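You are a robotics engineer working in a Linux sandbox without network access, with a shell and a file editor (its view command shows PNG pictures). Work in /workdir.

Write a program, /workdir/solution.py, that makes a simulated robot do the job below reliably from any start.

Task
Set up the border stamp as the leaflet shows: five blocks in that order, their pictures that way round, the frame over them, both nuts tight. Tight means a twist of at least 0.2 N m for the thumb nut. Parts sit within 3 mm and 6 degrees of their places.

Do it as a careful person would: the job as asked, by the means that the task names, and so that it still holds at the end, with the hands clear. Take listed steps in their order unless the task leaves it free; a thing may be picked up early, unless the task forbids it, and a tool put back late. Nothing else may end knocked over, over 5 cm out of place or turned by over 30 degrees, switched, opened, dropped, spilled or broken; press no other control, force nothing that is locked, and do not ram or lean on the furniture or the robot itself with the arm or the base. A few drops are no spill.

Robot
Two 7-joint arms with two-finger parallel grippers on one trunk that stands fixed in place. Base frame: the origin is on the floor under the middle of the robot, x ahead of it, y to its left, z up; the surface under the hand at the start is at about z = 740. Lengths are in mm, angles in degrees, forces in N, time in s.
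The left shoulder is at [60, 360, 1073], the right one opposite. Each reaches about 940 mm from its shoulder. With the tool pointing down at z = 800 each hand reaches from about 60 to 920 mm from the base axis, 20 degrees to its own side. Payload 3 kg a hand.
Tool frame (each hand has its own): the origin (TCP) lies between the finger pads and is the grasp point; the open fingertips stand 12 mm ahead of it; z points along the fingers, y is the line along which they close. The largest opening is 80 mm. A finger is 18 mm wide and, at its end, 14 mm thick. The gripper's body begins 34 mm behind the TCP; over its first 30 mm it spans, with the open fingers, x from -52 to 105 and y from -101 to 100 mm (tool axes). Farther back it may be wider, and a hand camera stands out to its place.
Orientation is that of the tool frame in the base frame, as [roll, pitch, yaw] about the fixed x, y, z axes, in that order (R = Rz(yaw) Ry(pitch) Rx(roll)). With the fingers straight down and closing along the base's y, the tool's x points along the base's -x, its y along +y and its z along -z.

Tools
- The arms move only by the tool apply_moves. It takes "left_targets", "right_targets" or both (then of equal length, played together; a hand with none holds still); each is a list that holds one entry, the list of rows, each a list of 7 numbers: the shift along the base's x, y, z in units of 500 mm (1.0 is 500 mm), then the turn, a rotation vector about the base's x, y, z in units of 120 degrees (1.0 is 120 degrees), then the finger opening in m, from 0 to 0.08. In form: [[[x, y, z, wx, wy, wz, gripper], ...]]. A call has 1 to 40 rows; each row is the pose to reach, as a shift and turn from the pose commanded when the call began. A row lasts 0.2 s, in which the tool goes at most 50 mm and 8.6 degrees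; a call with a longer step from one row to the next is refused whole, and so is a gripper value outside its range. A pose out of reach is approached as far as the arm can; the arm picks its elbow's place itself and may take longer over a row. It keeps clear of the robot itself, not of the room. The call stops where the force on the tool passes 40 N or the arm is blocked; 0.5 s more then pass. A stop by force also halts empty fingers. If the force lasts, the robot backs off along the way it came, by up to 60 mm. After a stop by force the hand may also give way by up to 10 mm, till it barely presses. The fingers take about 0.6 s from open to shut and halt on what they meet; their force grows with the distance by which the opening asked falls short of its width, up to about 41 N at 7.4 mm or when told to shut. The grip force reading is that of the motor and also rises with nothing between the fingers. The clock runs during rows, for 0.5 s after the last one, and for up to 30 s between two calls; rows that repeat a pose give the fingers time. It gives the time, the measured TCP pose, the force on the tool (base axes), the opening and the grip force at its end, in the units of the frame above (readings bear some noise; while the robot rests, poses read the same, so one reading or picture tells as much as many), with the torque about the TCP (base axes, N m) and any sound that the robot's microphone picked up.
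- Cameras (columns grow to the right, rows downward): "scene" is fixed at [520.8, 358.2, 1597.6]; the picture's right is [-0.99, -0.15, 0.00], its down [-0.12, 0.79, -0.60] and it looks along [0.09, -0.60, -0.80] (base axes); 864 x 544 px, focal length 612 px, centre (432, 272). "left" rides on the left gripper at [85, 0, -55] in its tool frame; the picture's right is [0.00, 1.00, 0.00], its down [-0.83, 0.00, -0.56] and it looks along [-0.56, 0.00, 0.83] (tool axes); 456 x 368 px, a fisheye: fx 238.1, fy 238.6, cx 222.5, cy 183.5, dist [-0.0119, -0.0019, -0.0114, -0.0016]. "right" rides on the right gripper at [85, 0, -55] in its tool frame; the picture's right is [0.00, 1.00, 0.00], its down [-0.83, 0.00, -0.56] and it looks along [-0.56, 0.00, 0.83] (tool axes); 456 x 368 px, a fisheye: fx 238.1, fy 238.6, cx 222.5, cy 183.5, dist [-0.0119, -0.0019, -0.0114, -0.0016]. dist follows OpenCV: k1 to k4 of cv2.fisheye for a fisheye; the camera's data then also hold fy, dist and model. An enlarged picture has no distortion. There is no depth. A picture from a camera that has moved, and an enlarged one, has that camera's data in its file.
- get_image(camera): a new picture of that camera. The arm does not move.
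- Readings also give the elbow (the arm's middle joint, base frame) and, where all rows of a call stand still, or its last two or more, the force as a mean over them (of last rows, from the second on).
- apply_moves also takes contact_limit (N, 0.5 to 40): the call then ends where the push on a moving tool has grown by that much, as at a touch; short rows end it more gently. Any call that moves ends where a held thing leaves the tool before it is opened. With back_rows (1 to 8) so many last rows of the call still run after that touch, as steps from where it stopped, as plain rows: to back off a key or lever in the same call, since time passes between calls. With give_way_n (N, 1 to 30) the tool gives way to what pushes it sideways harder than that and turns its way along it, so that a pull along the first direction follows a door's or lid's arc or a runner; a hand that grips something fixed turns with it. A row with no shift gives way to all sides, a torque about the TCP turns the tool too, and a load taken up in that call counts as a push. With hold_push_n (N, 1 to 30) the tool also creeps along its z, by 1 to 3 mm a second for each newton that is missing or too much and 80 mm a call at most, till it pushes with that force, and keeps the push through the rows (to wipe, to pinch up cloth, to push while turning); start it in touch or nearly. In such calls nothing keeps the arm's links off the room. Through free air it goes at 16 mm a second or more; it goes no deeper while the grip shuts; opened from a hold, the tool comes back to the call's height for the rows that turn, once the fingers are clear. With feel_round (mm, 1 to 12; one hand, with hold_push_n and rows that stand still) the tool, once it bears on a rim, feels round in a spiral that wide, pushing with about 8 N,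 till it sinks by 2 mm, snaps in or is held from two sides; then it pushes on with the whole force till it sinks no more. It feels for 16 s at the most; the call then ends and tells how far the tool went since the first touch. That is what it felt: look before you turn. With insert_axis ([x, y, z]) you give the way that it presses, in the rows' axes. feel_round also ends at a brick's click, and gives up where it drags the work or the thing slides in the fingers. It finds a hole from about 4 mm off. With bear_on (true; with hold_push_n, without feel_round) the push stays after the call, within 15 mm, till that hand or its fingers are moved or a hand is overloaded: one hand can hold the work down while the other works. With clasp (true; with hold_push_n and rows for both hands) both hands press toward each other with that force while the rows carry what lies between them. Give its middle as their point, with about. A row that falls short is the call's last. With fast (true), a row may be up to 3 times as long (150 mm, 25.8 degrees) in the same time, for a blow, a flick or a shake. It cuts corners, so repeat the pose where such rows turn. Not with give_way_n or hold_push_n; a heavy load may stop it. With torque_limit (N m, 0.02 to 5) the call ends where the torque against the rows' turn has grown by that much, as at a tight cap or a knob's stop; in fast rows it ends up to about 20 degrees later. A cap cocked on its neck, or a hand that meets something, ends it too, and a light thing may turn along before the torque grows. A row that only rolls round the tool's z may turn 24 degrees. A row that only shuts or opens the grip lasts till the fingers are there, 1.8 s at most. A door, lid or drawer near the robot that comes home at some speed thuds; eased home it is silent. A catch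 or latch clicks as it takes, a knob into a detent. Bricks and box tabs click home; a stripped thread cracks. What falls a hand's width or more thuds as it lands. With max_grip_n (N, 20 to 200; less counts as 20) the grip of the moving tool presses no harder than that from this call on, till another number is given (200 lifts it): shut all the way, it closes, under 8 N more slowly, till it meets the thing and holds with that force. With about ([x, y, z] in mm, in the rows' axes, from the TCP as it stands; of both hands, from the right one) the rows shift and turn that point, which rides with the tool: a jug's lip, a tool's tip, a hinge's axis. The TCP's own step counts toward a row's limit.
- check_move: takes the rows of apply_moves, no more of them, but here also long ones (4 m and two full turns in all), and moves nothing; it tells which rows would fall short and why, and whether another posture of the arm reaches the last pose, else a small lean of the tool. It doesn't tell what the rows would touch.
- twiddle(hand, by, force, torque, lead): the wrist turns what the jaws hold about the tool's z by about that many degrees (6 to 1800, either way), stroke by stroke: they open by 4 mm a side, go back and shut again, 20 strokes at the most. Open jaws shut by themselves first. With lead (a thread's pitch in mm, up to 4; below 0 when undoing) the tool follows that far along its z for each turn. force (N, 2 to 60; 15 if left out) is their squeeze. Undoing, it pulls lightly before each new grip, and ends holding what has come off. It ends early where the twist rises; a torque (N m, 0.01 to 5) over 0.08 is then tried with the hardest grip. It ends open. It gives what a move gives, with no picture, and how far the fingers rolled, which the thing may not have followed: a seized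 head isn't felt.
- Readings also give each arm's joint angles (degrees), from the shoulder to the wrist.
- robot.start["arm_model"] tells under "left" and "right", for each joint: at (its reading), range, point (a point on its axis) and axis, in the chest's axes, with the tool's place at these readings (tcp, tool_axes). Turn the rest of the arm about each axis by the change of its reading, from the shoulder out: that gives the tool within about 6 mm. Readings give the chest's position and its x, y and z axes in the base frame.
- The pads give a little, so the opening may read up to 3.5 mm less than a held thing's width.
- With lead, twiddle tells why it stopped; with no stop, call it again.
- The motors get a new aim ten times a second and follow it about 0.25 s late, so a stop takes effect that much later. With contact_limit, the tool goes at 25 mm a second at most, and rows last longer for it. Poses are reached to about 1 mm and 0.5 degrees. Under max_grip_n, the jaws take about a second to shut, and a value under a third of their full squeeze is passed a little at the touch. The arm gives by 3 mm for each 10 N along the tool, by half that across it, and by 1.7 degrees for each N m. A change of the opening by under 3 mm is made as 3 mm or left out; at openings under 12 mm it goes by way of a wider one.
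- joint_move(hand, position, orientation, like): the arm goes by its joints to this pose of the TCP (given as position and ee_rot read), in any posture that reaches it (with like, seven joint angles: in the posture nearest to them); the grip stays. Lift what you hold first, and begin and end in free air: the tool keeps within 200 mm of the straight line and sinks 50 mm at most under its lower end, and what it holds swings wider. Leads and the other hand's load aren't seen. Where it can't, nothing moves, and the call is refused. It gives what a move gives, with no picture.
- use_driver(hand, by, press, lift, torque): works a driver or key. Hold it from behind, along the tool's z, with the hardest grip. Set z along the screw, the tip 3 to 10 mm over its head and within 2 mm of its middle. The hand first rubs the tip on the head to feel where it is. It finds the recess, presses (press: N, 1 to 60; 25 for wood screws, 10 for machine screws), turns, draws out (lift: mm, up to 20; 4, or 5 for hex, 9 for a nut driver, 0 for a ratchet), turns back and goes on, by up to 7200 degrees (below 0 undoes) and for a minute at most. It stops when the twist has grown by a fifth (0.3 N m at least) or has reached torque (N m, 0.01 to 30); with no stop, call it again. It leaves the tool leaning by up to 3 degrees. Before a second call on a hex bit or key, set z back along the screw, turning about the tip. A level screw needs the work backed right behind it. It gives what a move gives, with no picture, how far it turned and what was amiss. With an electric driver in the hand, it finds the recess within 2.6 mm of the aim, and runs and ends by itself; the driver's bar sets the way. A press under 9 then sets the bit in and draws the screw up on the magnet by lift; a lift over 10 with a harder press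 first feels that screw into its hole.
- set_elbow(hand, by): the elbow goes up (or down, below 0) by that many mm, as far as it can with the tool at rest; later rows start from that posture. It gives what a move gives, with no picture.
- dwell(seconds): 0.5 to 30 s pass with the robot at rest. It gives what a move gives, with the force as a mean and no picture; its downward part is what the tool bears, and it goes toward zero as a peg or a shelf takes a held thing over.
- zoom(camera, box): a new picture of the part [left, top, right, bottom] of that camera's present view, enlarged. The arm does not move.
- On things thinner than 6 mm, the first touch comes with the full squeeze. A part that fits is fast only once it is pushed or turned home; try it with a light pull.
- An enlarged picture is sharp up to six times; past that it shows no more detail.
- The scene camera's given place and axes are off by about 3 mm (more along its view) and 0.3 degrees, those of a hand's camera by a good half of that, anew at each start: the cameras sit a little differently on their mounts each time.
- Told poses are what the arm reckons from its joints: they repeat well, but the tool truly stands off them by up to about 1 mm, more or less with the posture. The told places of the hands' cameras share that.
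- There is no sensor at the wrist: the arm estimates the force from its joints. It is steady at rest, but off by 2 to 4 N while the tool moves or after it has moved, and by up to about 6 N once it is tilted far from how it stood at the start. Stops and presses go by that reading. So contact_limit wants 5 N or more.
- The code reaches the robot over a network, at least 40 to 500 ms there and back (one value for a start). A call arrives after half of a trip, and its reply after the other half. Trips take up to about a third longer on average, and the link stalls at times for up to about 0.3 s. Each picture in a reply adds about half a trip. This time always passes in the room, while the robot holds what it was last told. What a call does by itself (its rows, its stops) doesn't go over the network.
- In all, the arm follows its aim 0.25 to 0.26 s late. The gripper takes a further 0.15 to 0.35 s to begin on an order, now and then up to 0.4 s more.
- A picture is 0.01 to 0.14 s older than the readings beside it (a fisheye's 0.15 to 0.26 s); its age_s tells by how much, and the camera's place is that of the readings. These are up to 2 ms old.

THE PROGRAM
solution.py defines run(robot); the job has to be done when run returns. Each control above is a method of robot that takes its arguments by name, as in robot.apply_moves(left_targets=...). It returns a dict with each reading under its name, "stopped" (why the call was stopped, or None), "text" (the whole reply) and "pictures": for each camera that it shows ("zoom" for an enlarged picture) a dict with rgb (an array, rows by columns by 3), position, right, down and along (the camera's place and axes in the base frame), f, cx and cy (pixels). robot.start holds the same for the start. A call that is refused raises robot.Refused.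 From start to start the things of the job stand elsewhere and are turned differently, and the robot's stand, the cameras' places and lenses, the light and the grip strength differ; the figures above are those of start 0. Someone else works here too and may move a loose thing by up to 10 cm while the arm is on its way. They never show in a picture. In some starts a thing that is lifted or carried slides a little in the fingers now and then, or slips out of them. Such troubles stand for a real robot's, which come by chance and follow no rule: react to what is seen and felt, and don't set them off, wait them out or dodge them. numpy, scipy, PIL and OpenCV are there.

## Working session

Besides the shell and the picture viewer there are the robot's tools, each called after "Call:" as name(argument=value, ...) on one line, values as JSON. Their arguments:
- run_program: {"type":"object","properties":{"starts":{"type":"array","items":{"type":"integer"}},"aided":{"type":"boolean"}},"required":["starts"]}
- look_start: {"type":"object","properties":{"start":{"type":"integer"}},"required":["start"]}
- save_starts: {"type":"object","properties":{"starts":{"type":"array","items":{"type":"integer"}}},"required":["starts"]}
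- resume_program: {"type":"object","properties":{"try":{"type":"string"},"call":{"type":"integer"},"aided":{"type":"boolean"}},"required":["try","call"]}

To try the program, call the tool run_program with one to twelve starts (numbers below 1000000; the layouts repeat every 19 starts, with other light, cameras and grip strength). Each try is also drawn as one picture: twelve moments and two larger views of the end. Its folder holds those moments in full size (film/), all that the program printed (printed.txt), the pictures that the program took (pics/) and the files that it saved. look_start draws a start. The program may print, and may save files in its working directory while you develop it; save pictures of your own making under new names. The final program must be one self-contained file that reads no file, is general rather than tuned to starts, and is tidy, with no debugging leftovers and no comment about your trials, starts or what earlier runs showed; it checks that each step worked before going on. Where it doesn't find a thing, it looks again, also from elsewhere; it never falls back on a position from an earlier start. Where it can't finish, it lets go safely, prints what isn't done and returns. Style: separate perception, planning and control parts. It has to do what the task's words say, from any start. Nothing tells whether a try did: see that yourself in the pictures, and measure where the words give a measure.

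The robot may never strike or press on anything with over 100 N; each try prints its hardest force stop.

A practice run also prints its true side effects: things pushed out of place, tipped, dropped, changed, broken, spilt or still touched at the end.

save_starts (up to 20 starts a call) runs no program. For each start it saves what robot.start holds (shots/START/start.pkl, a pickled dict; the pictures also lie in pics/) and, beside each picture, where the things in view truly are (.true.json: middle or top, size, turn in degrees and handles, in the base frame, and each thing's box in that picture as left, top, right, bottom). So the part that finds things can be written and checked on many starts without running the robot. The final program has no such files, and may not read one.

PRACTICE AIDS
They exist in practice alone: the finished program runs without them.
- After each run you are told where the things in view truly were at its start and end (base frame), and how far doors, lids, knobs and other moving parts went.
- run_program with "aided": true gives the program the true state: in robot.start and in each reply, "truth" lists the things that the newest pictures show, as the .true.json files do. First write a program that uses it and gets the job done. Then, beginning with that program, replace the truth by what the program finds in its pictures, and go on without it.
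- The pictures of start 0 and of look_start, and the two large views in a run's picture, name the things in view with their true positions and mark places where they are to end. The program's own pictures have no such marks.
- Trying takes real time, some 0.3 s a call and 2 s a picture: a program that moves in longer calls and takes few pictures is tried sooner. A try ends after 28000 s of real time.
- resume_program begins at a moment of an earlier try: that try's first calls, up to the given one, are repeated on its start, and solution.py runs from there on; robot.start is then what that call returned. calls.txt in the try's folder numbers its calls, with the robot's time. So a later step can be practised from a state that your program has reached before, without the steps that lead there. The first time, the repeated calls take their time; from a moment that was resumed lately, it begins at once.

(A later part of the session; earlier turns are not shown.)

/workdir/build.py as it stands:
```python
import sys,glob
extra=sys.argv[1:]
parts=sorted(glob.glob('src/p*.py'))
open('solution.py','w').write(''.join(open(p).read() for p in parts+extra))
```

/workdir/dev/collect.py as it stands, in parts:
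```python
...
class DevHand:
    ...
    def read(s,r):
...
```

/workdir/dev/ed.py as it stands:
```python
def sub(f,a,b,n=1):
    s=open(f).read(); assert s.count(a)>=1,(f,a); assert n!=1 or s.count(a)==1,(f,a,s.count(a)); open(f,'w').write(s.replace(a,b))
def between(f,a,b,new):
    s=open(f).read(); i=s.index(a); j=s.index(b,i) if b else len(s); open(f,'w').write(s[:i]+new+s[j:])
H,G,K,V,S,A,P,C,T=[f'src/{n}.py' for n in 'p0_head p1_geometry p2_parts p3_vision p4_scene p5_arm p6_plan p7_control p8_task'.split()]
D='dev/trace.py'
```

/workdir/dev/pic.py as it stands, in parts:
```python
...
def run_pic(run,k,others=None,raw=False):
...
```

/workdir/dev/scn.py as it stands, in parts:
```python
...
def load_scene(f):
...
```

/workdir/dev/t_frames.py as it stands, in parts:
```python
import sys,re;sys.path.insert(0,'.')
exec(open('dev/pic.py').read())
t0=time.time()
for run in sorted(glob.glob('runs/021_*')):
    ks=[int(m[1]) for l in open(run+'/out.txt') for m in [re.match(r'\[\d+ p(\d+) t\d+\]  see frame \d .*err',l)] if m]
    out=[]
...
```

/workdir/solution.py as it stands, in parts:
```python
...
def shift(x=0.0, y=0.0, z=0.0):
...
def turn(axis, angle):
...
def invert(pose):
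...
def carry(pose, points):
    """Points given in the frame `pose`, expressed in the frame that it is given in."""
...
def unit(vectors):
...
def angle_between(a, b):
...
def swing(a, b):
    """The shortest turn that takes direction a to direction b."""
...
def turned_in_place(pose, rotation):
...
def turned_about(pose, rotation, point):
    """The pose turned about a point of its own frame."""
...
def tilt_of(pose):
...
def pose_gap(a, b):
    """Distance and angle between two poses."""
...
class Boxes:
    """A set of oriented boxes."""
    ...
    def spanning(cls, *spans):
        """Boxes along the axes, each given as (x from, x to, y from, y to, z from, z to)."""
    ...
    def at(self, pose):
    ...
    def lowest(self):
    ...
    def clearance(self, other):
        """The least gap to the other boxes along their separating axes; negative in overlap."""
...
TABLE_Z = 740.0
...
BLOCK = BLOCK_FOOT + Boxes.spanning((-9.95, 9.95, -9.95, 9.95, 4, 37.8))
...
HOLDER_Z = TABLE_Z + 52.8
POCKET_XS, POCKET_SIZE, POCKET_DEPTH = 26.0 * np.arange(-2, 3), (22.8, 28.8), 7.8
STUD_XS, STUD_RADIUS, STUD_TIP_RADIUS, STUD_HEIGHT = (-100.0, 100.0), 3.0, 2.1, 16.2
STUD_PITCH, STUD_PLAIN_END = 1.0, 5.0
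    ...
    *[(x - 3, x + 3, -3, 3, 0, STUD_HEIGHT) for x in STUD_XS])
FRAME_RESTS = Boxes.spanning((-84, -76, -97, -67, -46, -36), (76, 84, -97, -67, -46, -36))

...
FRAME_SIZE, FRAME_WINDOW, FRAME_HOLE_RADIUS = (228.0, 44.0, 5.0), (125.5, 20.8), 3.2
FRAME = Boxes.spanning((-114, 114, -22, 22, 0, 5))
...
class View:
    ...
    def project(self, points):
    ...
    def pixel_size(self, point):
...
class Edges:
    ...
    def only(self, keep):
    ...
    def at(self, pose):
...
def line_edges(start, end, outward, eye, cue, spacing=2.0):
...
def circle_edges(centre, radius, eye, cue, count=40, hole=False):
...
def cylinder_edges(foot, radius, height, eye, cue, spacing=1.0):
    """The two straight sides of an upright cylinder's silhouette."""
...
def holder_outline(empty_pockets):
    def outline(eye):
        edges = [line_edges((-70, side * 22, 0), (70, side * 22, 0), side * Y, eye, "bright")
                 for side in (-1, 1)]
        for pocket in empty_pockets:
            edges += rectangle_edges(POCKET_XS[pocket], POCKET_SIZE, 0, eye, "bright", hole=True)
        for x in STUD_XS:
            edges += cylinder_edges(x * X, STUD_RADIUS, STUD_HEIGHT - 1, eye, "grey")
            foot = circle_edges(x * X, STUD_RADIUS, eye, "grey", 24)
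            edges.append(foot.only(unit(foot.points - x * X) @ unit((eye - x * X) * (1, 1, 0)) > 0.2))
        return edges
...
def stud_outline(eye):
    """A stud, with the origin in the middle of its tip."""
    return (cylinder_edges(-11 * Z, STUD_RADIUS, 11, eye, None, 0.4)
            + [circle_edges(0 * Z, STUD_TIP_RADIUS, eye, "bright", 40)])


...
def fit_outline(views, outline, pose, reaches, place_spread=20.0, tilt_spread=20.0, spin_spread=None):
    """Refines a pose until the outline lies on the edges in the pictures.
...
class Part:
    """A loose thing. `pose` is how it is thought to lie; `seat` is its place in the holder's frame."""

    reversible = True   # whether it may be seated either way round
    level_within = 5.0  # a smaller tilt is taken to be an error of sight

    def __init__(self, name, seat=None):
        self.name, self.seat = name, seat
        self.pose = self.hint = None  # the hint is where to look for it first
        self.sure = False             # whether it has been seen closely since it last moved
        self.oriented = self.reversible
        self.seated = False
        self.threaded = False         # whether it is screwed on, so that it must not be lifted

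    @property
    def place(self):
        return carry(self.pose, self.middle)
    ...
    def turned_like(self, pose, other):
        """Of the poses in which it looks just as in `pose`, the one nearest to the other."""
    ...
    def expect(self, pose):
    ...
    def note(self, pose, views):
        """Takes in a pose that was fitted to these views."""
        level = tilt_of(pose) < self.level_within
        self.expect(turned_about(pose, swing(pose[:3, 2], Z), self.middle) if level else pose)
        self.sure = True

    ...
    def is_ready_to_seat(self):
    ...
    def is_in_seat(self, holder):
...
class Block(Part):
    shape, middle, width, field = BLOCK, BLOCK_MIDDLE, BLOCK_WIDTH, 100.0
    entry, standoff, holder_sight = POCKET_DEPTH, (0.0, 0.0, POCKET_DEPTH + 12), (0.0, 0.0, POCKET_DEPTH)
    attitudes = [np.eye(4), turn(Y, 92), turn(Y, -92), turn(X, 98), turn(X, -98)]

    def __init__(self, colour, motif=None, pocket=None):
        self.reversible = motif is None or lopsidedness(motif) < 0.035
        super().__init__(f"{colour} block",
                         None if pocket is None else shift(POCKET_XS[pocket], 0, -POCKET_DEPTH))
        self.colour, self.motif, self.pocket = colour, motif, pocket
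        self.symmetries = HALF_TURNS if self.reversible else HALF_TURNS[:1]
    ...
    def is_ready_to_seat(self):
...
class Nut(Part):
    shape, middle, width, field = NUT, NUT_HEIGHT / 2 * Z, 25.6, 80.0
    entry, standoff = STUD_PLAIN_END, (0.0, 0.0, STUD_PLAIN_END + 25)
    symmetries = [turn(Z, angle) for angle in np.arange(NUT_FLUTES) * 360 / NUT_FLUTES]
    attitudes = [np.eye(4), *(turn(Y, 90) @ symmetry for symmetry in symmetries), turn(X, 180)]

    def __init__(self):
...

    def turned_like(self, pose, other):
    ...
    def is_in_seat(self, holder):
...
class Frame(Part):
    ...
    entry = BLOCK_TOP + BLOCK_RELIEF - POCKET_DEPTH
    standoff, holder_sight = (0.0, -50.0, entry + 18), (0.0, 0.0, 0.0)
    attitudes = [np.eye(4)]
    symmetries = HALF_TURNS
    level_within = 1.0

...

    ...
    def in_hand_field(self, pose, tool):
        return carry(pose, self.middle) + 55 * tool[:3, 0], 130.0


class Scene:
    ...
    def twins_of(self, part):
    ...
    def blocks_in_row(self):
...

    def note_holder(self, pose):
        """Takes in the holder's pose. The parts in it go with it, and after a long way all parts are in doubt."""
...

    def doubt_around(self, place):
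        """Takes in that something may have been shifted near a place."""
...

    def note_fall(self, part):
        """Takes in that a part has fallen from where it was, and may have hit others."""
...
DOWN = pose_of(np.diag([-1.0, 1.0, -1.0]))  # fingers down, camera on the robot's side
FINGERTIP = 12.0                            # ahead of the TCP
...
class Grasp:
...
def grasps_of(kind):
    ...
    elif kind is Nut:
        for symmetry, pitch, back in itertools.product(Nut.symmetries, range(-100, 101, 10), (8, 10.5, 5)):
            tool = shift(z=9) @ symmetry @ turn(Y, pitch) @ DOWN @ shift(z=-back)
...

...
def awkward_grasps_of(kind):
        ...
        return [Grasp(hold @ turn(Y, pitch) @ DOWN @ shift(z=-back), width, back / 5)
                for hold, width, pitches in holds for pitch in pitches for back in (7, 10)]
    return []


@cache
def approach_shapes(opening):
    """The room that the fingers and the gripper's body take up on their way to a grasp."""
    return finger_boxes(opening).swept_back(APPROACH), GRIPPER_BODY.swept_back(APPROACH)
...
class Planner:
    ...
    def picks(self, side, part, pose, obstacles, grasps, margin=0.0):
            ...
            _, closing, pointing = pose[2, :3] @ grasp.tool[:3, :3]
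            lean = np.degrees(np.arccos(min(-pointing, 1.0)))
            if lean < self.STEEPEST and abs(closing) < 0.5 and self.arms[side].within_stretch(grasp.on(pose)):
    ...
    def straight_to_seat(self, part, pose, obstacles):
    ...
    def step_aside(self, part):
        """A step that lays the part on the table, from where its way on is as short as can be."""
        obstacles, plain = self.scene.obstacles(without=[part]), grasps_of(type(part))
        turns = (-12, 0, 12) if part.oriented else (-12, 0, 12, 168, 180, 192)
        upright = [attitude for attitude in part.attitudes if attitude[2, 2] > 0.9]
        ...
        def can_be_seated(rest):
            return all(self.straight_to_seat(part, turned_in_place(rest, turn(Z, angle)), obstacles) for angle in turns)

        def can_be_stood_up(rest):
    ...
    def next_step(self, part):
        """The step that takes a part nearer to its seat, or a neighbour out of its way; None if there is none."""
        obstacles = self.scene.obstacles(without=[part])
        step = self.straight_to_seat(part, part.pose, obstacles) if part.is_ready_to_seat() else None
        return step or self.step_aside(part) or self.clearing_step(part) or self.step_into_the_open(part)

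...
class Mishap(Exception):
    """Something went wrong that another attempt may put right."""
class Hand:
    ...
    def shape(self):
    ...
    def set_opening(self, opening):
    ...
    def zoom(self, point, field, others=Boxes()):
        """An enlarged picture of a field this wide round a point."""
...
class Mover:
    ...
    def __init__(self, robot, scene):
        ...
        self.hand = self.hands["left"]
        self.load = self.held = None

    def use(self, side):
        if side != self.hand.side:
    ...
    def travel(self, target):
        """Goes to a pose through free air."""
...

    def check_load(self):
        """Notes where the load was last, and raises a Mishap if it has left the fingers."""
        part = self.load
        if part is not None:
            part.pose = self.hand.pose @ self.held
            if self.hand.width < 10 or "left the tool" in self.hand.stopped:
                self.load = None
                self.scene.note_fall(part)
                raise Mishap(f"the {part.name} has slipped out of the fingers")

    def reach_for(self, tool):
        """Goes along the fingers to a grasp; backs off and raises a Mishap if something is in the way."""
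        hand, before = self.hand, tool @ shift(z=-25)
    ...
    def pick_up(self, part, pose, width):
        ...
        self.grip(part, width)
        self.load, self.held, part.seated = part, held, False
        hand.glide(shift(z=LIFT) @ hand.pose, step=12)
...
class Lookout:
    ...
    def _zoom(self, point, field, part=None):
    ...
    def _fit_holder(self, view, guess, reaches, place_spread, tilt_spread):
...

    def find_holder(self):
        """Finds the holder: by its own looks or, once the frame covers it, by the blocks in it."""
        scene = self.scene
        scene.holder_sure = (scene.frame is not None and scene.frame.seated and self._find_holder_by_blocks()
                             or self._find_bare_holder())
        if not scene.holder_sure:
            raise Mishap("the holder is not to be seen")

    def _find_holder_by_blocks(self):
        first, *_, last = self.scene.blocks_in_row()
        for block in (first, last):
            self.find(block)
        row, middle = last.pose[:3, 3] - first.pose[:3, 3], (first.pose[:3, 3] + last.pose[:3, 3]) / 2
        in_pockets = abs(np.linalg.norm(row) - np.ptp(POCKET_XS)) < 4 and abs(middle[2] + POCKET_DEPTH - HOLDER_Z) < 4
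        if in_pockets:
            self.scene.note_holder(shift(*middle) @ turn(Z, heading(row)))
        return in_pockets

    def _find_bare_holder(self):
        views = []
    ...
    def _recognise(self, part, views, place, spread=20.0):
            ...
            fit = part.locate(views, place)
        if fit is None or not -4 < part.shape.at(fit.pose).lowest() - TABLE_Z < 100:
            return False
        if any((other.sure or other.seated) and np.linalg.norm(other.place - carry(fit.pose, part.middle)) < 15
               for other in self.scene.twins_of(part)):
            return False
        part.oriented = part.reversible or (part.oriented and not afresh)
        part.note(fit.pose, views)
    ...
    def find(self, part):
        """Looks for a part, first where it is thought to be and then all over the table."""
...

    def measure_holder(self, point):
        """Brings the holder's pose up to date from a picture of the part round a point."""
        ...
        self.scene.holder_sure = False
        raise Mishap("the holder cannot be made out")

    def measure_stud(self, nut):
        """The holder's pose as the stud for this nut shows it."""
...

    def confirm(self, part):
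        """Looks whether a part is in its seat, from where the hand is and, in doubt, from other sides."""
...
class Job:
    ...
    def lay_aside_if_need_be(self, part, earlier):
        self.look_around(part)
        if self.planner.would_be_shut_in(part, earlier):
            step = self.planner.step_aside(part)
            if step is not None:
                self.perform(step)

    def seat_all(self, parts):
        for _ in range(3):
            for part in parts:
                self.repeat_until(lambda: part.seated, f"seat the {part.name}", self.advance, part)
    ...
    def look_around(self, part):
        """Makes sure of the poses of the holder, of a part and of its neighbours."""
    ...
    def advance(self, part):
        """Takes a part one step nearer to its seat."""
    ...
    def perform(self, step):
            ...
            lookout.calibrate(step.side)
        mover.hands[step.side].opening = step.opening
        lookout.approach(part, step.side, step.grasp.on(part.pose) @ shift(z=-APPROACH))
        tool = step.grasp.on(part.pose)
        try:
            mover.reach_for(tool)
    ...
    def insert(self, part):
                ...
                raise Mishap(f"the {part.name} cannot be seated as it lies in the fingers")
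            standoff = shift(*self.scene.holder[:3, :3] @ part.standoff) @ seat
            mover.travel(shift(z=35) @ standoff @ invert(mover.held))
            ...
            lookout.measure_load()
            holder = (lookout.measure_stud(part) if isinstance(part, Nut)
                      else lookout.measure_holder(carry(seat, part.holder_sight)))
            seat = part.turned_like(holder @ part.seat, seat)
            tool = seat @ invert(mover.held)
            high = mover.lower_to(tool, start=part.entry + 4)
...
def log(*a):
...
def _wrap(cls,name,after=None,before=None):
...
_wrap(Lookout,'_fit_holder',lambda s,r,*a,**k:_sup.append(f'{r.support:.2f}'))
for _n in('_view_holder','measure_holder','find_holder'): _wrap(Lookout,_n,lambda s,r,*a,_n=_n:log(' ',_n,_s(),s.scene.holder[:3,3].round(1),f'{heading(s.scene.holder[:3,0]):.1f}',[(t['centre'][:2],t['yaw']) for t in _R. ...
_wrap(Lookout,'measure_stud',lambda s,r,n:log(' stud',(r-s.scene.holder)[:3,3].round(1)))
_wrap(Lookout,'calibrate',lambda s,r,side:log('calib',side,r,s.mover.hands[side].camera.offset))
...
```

View /workdir/tmp.png

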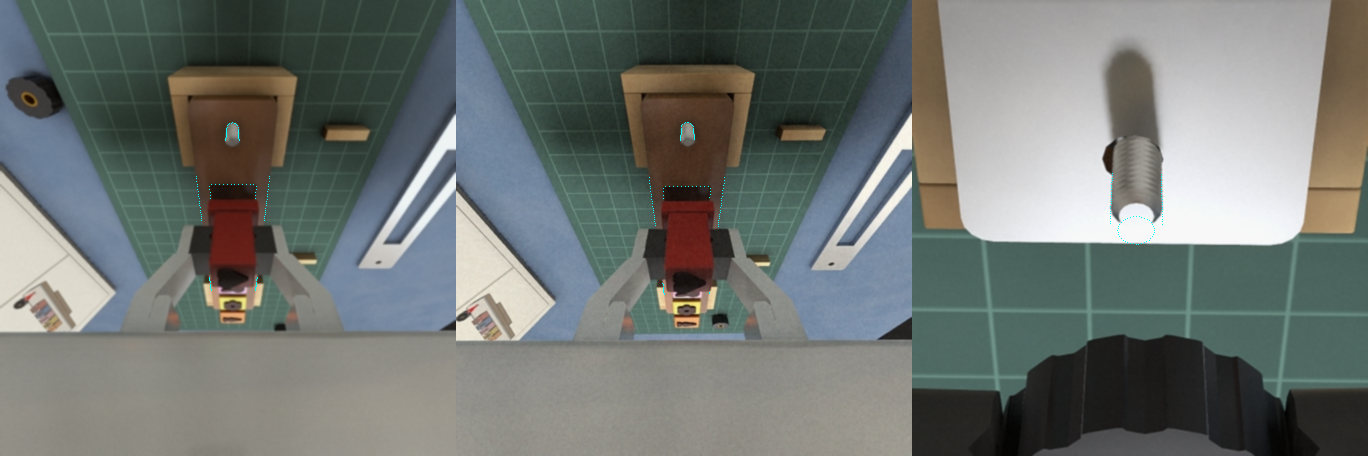

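```bash
cd /workdir && cp -r src /tmp/src_ctx6_a && cat > /tmp/e.py <<'E'
exec(open('dev/ed.py').read())
# --- slips
sub(C,"""        self.load = self.held = None

    def use""","""        self.load = self.held = self.grip_width = None

    def use""")
between(C,"    def check_load(self):","    def reach_for",'''    def check_load(self):
        """Notes where the load was last, and raises a Mishap if it has left the fingers."""
        part, hand = self.load, self.hand
        if part is not None:
            part.pose = hand.pose @ self.held
            if abs(hand.width - self.grip_width) > 6 or "left the tool" in hand.stopped:
                self.load = None
                self.scene.note_fall(part)
                hand.set_opening(self.grip_width + 12)  # the fingers may have shut on something else
                raise Mishap(f"the {part.name} has slipped out of the fingers")

''')
sub(C,"self.load, self.held, part.seated = part, held, False","self.load, self.held, self.grip_width, part.seated = part, held, hand.width, False")
# --- frame
sub(S,"""    standoff, holder_sight = (0.0, -50.0, entry + 18), (0.0, 0.0, 0.0)
""","""    standoff = entry + 12
""")
sub(S,"entry, standoff, holder_sight = POCKET_DEPTH, (0.0, 0.0, POCKET_DEPTH + 12), (0.0, 0.0, POCKET_DEPTH)","entry, standoff = POCKET_DEPTH, POCKET_DEPTH + 12")
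sub(S,"entry, standoff = STUD_PLAIN_END, (0.0, 0.0, STUD_PLAIN_END + 25)","entry, standoff = STUD_PLAIN_END, STUD_PLAIN_END + 25")
sub(S,"""    \"\"\"A loose thing. `pose` is how it is thought to lie; `seat` is its place in the holder's frame.\"\"\"

    reversible = True   # whether it may be seated either way round
    level_within = 5.0  # a smaller tilt is taken to be an error of sight
""","""    \"\"\"A loose thing. `pose` is how it is thought to lie; `seat` is its place in the holder's frame.

    Over its seat, it meets the first guiding edge at the height `entry` and is lined up at `standoff`.
    \"\"\"

    reversible = True   # whether it may be seated either way round
    level_within = 5.0  # a smaller slope of its x axis is taken to be an error of sight
""")
sub(S,"""        level = tilt_of(pose) < self.level_within
        self.expect(turned_about(pose, swing(pose[:3, 2], Z), self.middle) if level else pose)
""","""        if tilt_of(pose) < 5.0 and abs(angle_between(pose[:3, 0], Z) - 90) < self.level_within:
            pose = turned_about(pose, swing(pose[:3, 2], Z), self.middle)
        self.expect(shift(z=max(TABLE_Z - self.shape.at(pose).lowest(), 0.0)) @ pose)
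""")
sub(S,"""        return carry(pose, self.middle) + 55 * tool[:3, 0], 130.0
""","""        lengthwise = abs(pose[:3, 0] @ tool[:3, 0]) > 0.7
        return (pose[:3, 3] + 55 * tool[:3, 0], 130.0) if lengthwise else (pose[:3, 3], 260.0)
""")
sub(S,"""    def doubt_around(self, place):""","""    def has_room_for(self, part, pose):
        \"\"\"Whether a part could truly lie so: neither in the table, nor in the holder, nor in its twin.\"\"\"
        boxes, place = part.shape.at(pose), carry(pose, part.middle)
        return (-4 < boxes.lowest() - TABLE_Z < 100 and boxes.clearance(HOLDER_CORE.at(self.holder)) > 0
                and not any((other.sure or other.seated) and np.linalg.norm(other.place - place) < 15
                            for other in self.twins_of(part)))

    def doubt_around(self, place):""")
sub(K,"FRAME_RESTS =","HOLDER_CORE = Boxes.spanning((-108, 108, -16, 16, -22, -14))\nFRAME_RESTS =")
sub(T,"""        if fit is None or not -4 < part.shape.at(fit.pose).lowest() - TABLE_Z < 100:
            return False
        if any((other.sure or other.seated) and np.linalg.norm(other.place - carry(fit.pose, part.middle)) < 15
               for other in self.scene.twins_of(part)):
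            return False
""","""        if fit is None or not self.scene.has_room_for(part, fit.pose):
            return False
""")
sub(P,"range(-100, 101, 10), (8, 10.5, 5))","range(-100, 101, 10), (8, 10.5, 12, 5))")
sub(P,"""                for hold, width, pitches in holds for pitch in pitches for back in (7, 10)]
    return []
""","""                for hold, width, pitches in holds for pitch in pitches for back in (7, 10)]
    end = (FRAME_SIZE[0] - FRAME_WINDOW[0]) / 2  # the frame: by one end, with a finger in its window
    holds = [symmetry @ shift(*Frame.middle + (FRAME_SIZE[0] - end) / 2 * X) @ turn(Z, side)
             for symmetry in Frame.symmetries for side in (-90, 90)]
    return [Grasp(hold @ turn(Y, pitch) @ DOWN @ shift(z=depth - FINGERTIP), end, abs(pitch) / 3 - depth / 4)
            for hold in holds for pitch in (0, -6, 6) for depth in (5.0, 1.8, 0.5)]
""")
sub(P,"np.arccos(min(-pointing, 1.0))","np.arccos(np.clip(-pointing, -1.0, 1.0))")
sub(P,"turns = (-12, 0, 12) if part.oriented else (-12, 0, 12, 168, 180, 192)","turns = (-12, 12) if part.oriented else (-12, 12, 168, 192)")
sub(P,"""            return all(self.straight_to_seat(part, turned_in_place(rest, turn(Z, angle)), obstacles) for angle in turns)
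""","""            return all(self.straight_to_seat(part, shift(off) @ turned_in_place(rest, turn(Z, angle)), obstacles)
                       for angle in turns for off in (-5, 5))
""")
sub(P,"""        obstacles = self.scene.obstacles(without=[part])
        step = self.straight_to_seat(part, part.pose, obstacles) if part.is_ready_to_seat() else None
""","""        intruder = self.scene.part_over_seat_of(part)
        if intruder is not None:
            return self.step_aside(intruder)
        obstacles = self.scene.obstacles(without=[part])
        step = self.straight_to_seat(part, part.pose, obstacles) if part.is_ready_to_seat() else None
""")
sub(P,"or a neighbour out of its way","or another out of its way")
sub(S,"""    def note_holder(self, pose):""","""    def part_over_seat_of(self, part):
        \"\"\"Another part that lies where this one has to go down, and is not due before it; or None.\"\"\"
        way_in = part.shape.at(shift(z=10) @ self.holder @ part.seat)
        due_before = self.parts[:self.parts.index(part)]
        return next((other for other in self.parts
                     if other is not part and other.pose is not None and not other.threaded
                     and not (other.seated and other in due_before) and other.boxes().clearance(way_in) < -1), None)

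    def note_holder(self, pose):""")
sub(T,"""        self.look_around(part)
        part.seated = part.is_in_seat(self.scene.holder)
        if part.seated:
            return
""","""        self.look_around(part)
        missing = [block for block in self.scene.blocks_in_row() if not block.seated]
        if part is self.scene.frame and missing:
            self.advance(missing[0])
            return
        part.seated = part.is_in_seat(self.scene.holder)
        if part.seated:
            return
""")
sub(T,"""        mover.hands[step.side].opening = step.opening
""","""        mover.hands[step.side].opening = step.opening
        if part is self.scene.frame and step.rest is None:
            lookout.measure_holder_from_beside(step.side)
""")
sub(T,"standoff = shift(*self.scene.holder[:3, :3] @ part.standoff) @ seat","standoff = shift(z=part.standoff) @ seat")
sub(T,"""            holder = (lookout.measure_stud(part) if isinstance(part, Nut)
                      else lookout.measure_holder(carry(seat, part.holder_sight)))
            seat = part.turned_like(holder @ part.seat, seat)
""","""            seat = part.turned_like(lookout.measure_seat(part), seat)
""")
between(T,"    def measure_holder(self, point):","    def confirm",'''    def measure_seat(self, part):
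        """The seat of the load, as it shows from over it. The frame hides the holder from there."""
        scene = self.scene
        if isinstance(part, Nut):
            return shift(*self._stud_offset(part)) @ scene.holder @ part.seat
        if isinstance(part, Block):
            self._measure_holder(carry(scene.holder, POCKET_XS[part.pocket] * X))
        return scene.holder @ part.seat

    def measure_holder_from_beside(self, side):
        """Brings the holder's pose up to date with an empty hand that is turned as it is for seating."""
        self.mover.use(side)
        self.mover.travel(self.scene.holder @ shift(0, -50, 65) @ turn(Z, 180) @ DOWN)
        self._measure_holder(self.scene.holder[:3, 3])

    def _measure_holder(self, point):
        view = self._zoom(point, 170)
        for reaches, spread in (((2, 1, 0.5, 0.5), 2.0), ((9, 6, 4, 2, 1, 0.5, 0.5), 10.0)):
            fit = self._fit_holder(view, self.scene.holder, reaches, spread, 0.2)
            if fit.support > (0.45 if max(pose_gap(fit.pose, self.scene.holder)) < 1.2 else 0.6):
                self.scene.note_holder(fit.pose)
                return
        self.scene.holder_sure = False
        raise Mishap("the holder cannot be made out")

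    def _stud_offset(self, nut):
        tip = self.scene.holder @ shift(nut.seat[0, 3], 0, STUD_HEIGHT)
        view = self.mover.hand.zoom(tip[:3, 3], 50, nut.boxes())
        for reaches, spread in (((2, 1, 0.5, 0.4), 1.0), ((5, 3, 2, 1, 0.5, 0.4), 3.0)):
            fit = fit_outline([view], stud_outline, tip, reaches, spread, 0.1)
            if fit.support > 0.6:
                return (fit.pose - tip)[:3, 3]
        self.scene.holder_sure = False
        raise Mishap("the stud cannot be made out")

''')
between(T,"    def find_holder(self):","    def _find_bare_holder",'''    def find_holder(self):
        """Finds the holder: by its own looks or, once the frame covers it, by the frame."""
        scene = self.scene
        scene.holder_sure = (scene.frame is not None and scene.frame.seated and self._find_holder_by_frame()
                             or self._find_bare_holder())
        if not scene.holder_sure:
            raise Mishap("the holder is not to be seen")

    def _find_holder_by_frame(self):
        scene, frame = self.scene, self.scene.frame
        self.find(frame)
        on_holder = abs(frame.pose[2, 3] - HOLDER_Z) < 4 and tilt_of(frame.pose) < 3
        if on_holder:
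            scene.note_holder(frame.turned_like(frame.pose, scene.holder))
        return on_holder

''')
sub(D,"('_view_holder','measure_holder','find_holder')","('_view_holder','_measure_holder','find_holder')")
sub(D,"_wrap(Lookout,'measure_stud',lambda s,r,n:log(' stud',(r-s.scene.holder)[:3,3].round(1)))","_wrap(Lookout,'_stud_offset',lambda s,r,n:log(' stud',r.round(1)))")
E
python3 /tmp/e.py && python3 build.py && python3 dev/names.py solution.py
cat > dev/t_hold.py <<'E'
exec(open('dev/pic.py').read())
import re
def old_holder(empty):
    def o(eye):
        e=holder_outline(empty)(eye)
        for k in(0,1): e[k].cue='bright'
        return e
    return o
def old_stud(eye): return cylinder_edges(-11*Z,STUD_RADIUS,11,eye,None,.4)+[circle_edges(0*Z,STUD_TIP_RADIUS,eye,'bright',40)]
for run in sys.argv[2:]:
    L=open(run+'/out.txt').read().split('\n');hold=None;row=[];step=None
    for l in L:
        m=re.match(r'\[(\d+) p(\d+)',l)
        if not m: continue
        k=int(m[2])
        if 'STEP' in l: step=l.split('STEP ')[1].split()[0]
        if sys.argv[1]=='h' and('measure_holder' in l or 'holder cannot be made' in l):
            v,T,tr=run_pic(run,k);bx=Boxes();taken=[]
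            sc=load_scene(run+'/scene_survey.pkl')[0]
            cols=['orange','yellow','pink','blue','red'];n=cols.index(step) if step in cols else 5
            for j in range(n): bx+=BLOCK.at(hold@shift(POCKET_XS[j],0,-POCKET_DEPTH))
            for t in tr:
                if t['name'].startswith(step) and n<5: bx+=BLOCK.at(shift(*t['centre'])@turn(Z,t['yaw'])@shift(z=-19.6))
                if t['name'].startswith('clamp') and n==5: bx+=FRAME.at(shift(*t['centre'])@turn(Z,t['yaw'])@shift(z=-2.5))
            v.blind=v.hand+bx
            fs=[fit_outline([v],o(range(n,5)),hold,(2,1,.5,.5),2,.2,20) for o in(old_holder,holder_outline)]
            row.append(f"{step[0]} {fs[0].support:.2f}>{fs[1].support:.2f} {(fs[1].pose-fs[0].pose)[:2,3].round(1)}")
        if sys.argv[1]=='s' and(' stud ' in l):
            v,T,tr=run_pic(run,k)
            x=100*np.sign(carry(invert(hold),T[:3,3])[0]);tip=hold@shift(x,0,STUD_HEIGHT)
            out=[]
            for o in(old_stud,stud_outline):
                fs=[fit_outline([v],o,tip@shift(*d),(2,1,.5,.4),1.0,.1) for d in((0,0,0),(1,0,0),(-1,0,0),(0,1,0))]
                out.append(f"{min(f.support for f in fs):.2f} {(fs[0].pose-tip)[:3,3].round(1)} s{np.ptp([v.project(f.pose[:3,3]) for f in fs],axis=0).max()*v.pixel_size(tip[:3,3]):.1f}")
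            row.append(' > '.join(out))
        m=re.search(r'(?:measure|find)_holder.*?\[([^\]]*)\] (-?[\d.]+)',l)
        if m: hold=shift(*map(float,m[1].split()))@turn(Z,float(m[2]))
    print(run[5:],' | '.join(row))
E
cat > /tmp/e.py <<'E'
exec(open('dev/ed.py').read())
sub(V,"""        edges = [line_edges((-70, side * 22, 0), (70, side * 22, 0), side * Y, eye, "bright")
                 for side in (-1, 1)]""","""        edges = [line_edges((-70, side * 22, 0), (70, side * 22, 0), side * Y, eye,
                            "bright" if side * eye[1] > 30 else "warm") for side in (-1, 1)]""")
sub(V,"""    \"\"\"A stud, with the origin in the middle of its tip.\"\"\"
    return (cylinder_edges(-11 * Z, STUD_RADIUS, 11, eye, None, 0.4)
            + [circle_edges(0 * Z, STUD_TIP_RADIUS, eye, "bright", 40)])
""","""    \"\"\"A stud, with the origin in the middle of its tip, whose far edge is lost against the frame.\"\"\"
    tip = circle_edges(0 * Z, STUD_TIP_RADIUS, eye, "bright", 64)
    return (cylinder_edges(-11 * Z, STUD_RADIUS, 11, eye, None, 0.4)
            + [tip.only(unit(tip.points) @ unit(eye * (1, 1, 0)) > -0.3)])
""")
E
python3 /tmp/e.py; (python3 dev/t_hold.py h runs/026_start* > /tmp/o1.txt & python3 dev/t_hold.py s runs/026_start* runs/021_start* > /tmp/o2.txt; wait); cut -c1-220 /tmp/o1.txt; grep '>' /tmp/o2.txt| cut -c1-240
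```

```text
unused {'run'}
unused methods set()
026_start1 o 0.98>0.93 [-0. -0.] | y 0.88>0.97 [-0. -0.] | p 0.78>0.98 [0. 0.] | b 0.72>0.98 [ 0. -0.] | r 0.58>0.90 [-0.1 -0. ] | r 0.52>0.95 [-0.1 -0. ] | r 0.71>0.95 [ 0. -0.] | f 0.83>0.86 [-0.1  0. ]
026_start10 o 0.85>0.87 [-0. -0.] | y 0.90>0.98 [-0. -0.] | p 0.82>0.98 [ 0. -0.] | b 0.71>0.95 [ 0. -0.] | r 0.61>0.82 [0.2 0. ]
026_start11 o 0.98>0.94 [-0.  0.] | y 0.92>0.99 [-0. -0.] | p 0.77>0.96 [-0.  0.] | b 0.72>0.94 [ 0. -0.] | r 0.79>0.98 [-0.  0.] | f 0.89>0.93 [-0.1 -0. ]
026_start12 o 0.94>0.90 [-0.  0.] | y 0.87>0.94 [0. 0.] | p 0.87>0.98 [ 0. -0.] | b 0.77>0.86 [-1.   0.2] | r 0.64>0.82 [0. 0.] | f 0.86>0.89 [-0.1  0. ]
026_start15 o 0.92>0.89 [0. 0.] | o 0.90>0.88 [ 0. -0.] | y 0.87>0.98 [-0. -0.] | p 0.78>0.99 [-0.  0.] | b 0.66>0.95 [-0. -0.] | r 0.60>0.90 [-0.1 -0. ] | f 0.89>0.89 [-0.  0.]
026_start16 o 0.89>0.88 [-0. -0.] | y 0.88>0.98 [-0. -0.] | p 0.78>0.98 [-0. -0.] | b 0.68>0.98 [-0. -0.] | r 0.72>0.72 [ 0. -0.] | f 0.87>0.92 [0. 0.]
026_start17 o 0.93>0.89 [ 0. -0.] | y 0.95>0.97 [-0. -0.] | p 0.93>0.98 [-0.  0.] | b 0.90>0.98 [-0. -0.] | b 0.91>0.96 [0. 0.] | r 0.88>0.97 [-0.  0.] | f 0.93>0.96 [-0.1 -0. ]
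026_start2 o 0.91>0.88 [-0.  0.] | y 0.89>0.98 [ 0. -0.] | p 0.77>0.97 [ 0. -0.] | b 0.67>0.92 [-0. -0.] | r 0.56>0.87 [0.  0.1] | r 0.57>0.82 [-0.6  0.1] | r 0.57>0.89 [0.2 0. ] | r 0.54>0.86 [-0.2  0.1] | r 0.57>0.87 [
026_start6 o 0.92>0.88 [ 0. -0.] | y 0.95>0.97 [ 0. -0.] | p 0.75>0.89 [-0. -0.] | b 0.78>0.95 [-0. -0.] | r 0.89>0.83 [ 0. -0.] | f 0.96>0.96 [ 0. -0.]
026_start7 o 0.90>0.88 [-0.  0.] | y 0.89>0.98 [-0. -0.] | p 0.71>0.90 [0.  0.1] | b 0.73>0.99 [ 0. -0.] | r 0.62>0.90 [-0.4  0.1] | r 0.60>0.98 [-0.5  0.1] | f 0.85>0.87 [-0. -0.]
026_start8 o 0.91>0.89 [-0. -0.] | y 0.90>0.98 [-0. -0.] | p 0.79>0.97 [ 0. -0.] | b 0.86>0.77 [ 0.1 -0. ] | r 0.62>0.88 [0.2 0. ] | f 0.90>0.93 [0.3 0. ]
026_start9 o 0.94>0.89 [0. 0.] | y 0.94>0.98 [-0. -0.] | p 0.89>0.99 [ 0. -0.] | p 0.88>0.98 [ 0. -0.] | b 0.84>1.00 [-0.  0.] | r 0.75>0.71 [0.1 0. ] | f 0.82>0.86 [-0.2 -0. ]
026_start11 0.79 [ 0.2  0.1 -0.1] s0.0 > 1.00 [ 0.2  0.2 -0.1] s0.0 | 1.00 [-0.7 -0.3 -0.4] s0.0 > 1.00 [-0.7 -0.3 -0.3] s0.0
026_start12 0.99 [ 0.2 -0.  -0.2] s0.0 > 0.99 [ 0.2 -0.  -0.1] s0.0 | 0.60 [ 1.1 -0.5 -0.4] s1.8 > 0.99 [ 1.1 -0.5 -0.5] s0.0
026_start15 0.80 [0.2 0.1 0.1] s0.0 > 1.00 [0.2 0.1 0. ] s0.0 | 0.99 [ 0.5 -0.3 -0.4] s0.0 > 1.00 [ 0.5 -0.3 -0.3] s0.0 | 1.00 [ 0.2 -0.3 -0.6] s0.0 > 1.00 [ 0.2 -0.3 -0.4] s0.0
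026_start16 1.00 [-0.3 -0.3 -0.6] s0.0 > 1.00 [-0.3 -0.3 -0.5] s0.0 | 0.56 [1.4 0.1 0.3] s1.6 > 0.99 [ 1.4 -0.9 -0.9] s0.0 | 0.60 [ 0.8 -0.2 -0.4] s1.5 > 0.99 [ 0.8 -0.2 -0.4] s0.0
026_start17 0.64 [ 1.4  0.  -0.1] s1.2 > 0.98 [ 1.4  0.  -0.1] s0.0 | 0.73 [-1.2 -0.3 -0.6] s0.5 > 0.95 [-1.2 -0.3 -0.5] s0.0
026_start2 0.60 [ 1.1 -0.1 -0.1] s1.3 > 1.00 [ 1.1 -0.1 -0.1] s0.0
026_start6 0.68 [ 0.1  0.  -0.2] s0.9 > 0.99 [ 0.1  0.  -0.3] s0.0 | 1.00 [-1.1 -0.7 -0.8] s0.0 > 1.00 [-1.1 -0.7 -0.6] s0.0
026_start7 0.82 [0.4 0.1 0.1] s0.0 > 1.00 [0.4 0.1 0.1] s0.0 | 1.00 [-1.1 -0.3 -0.5] s0.0 > 1.00 [-1.1 -0.3 -0.4] s0.0
026_start8 0.85 [-0.5  0.3  0.1] s0.0 > 1.00 [-0.5  0.3  0.1] s0.0 | 0.99 [ 0.6 -0.5 -0.6] s0.0 > 0.99 [ 0.6 -0.5 -0.5] s0.0 | 1.00 [ 0.7 -0.4 -0.5] s0.0 > 1.00 [ 0.7 -0.4 -0.3] s0.0
026_start9 0.63 [ 0.8  0.1 -0.2] s1.2 > 1.00 [ 0.8  0.1 -0.2] s0.0 | 0.99 [-0.6 -0.2 -0.3] s0.0 > 0.99 [-0.6 -0.2 -0.2] s0.0Traceback (most recent call last):
  File "/workdir/dev/t_hold.py", line 30, in <module>
    x=100*np.sign(carry(invert(hold),T[:3,3])[0]);tip=hold@shift(x,0,STUD_HEIGHT)
                        ~~~~~~^^^^^^
  File "<string>", line 40, in invert
TypeError: 'NoneType' object is not subscriptable
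```

```bash
cd /workdir && ls && wc -l src/*
```

```text
build.py
dev
lib0.py
mont.py
pics
runs
shots
solution.py
src
start0
summ.py
tmp.png
tmp_close.png
    11 src/p0_head.py
   151 src/p1_geometry.py
    42 src/p2_parts.py
   719 src/p3_vision.py
   284 src/p4_scene.py
   172 src/p5_arm.py
   323 src/p6_plan.py
   213 src/p7_control.py
   547 src/p8_task.py
  2462 total
```

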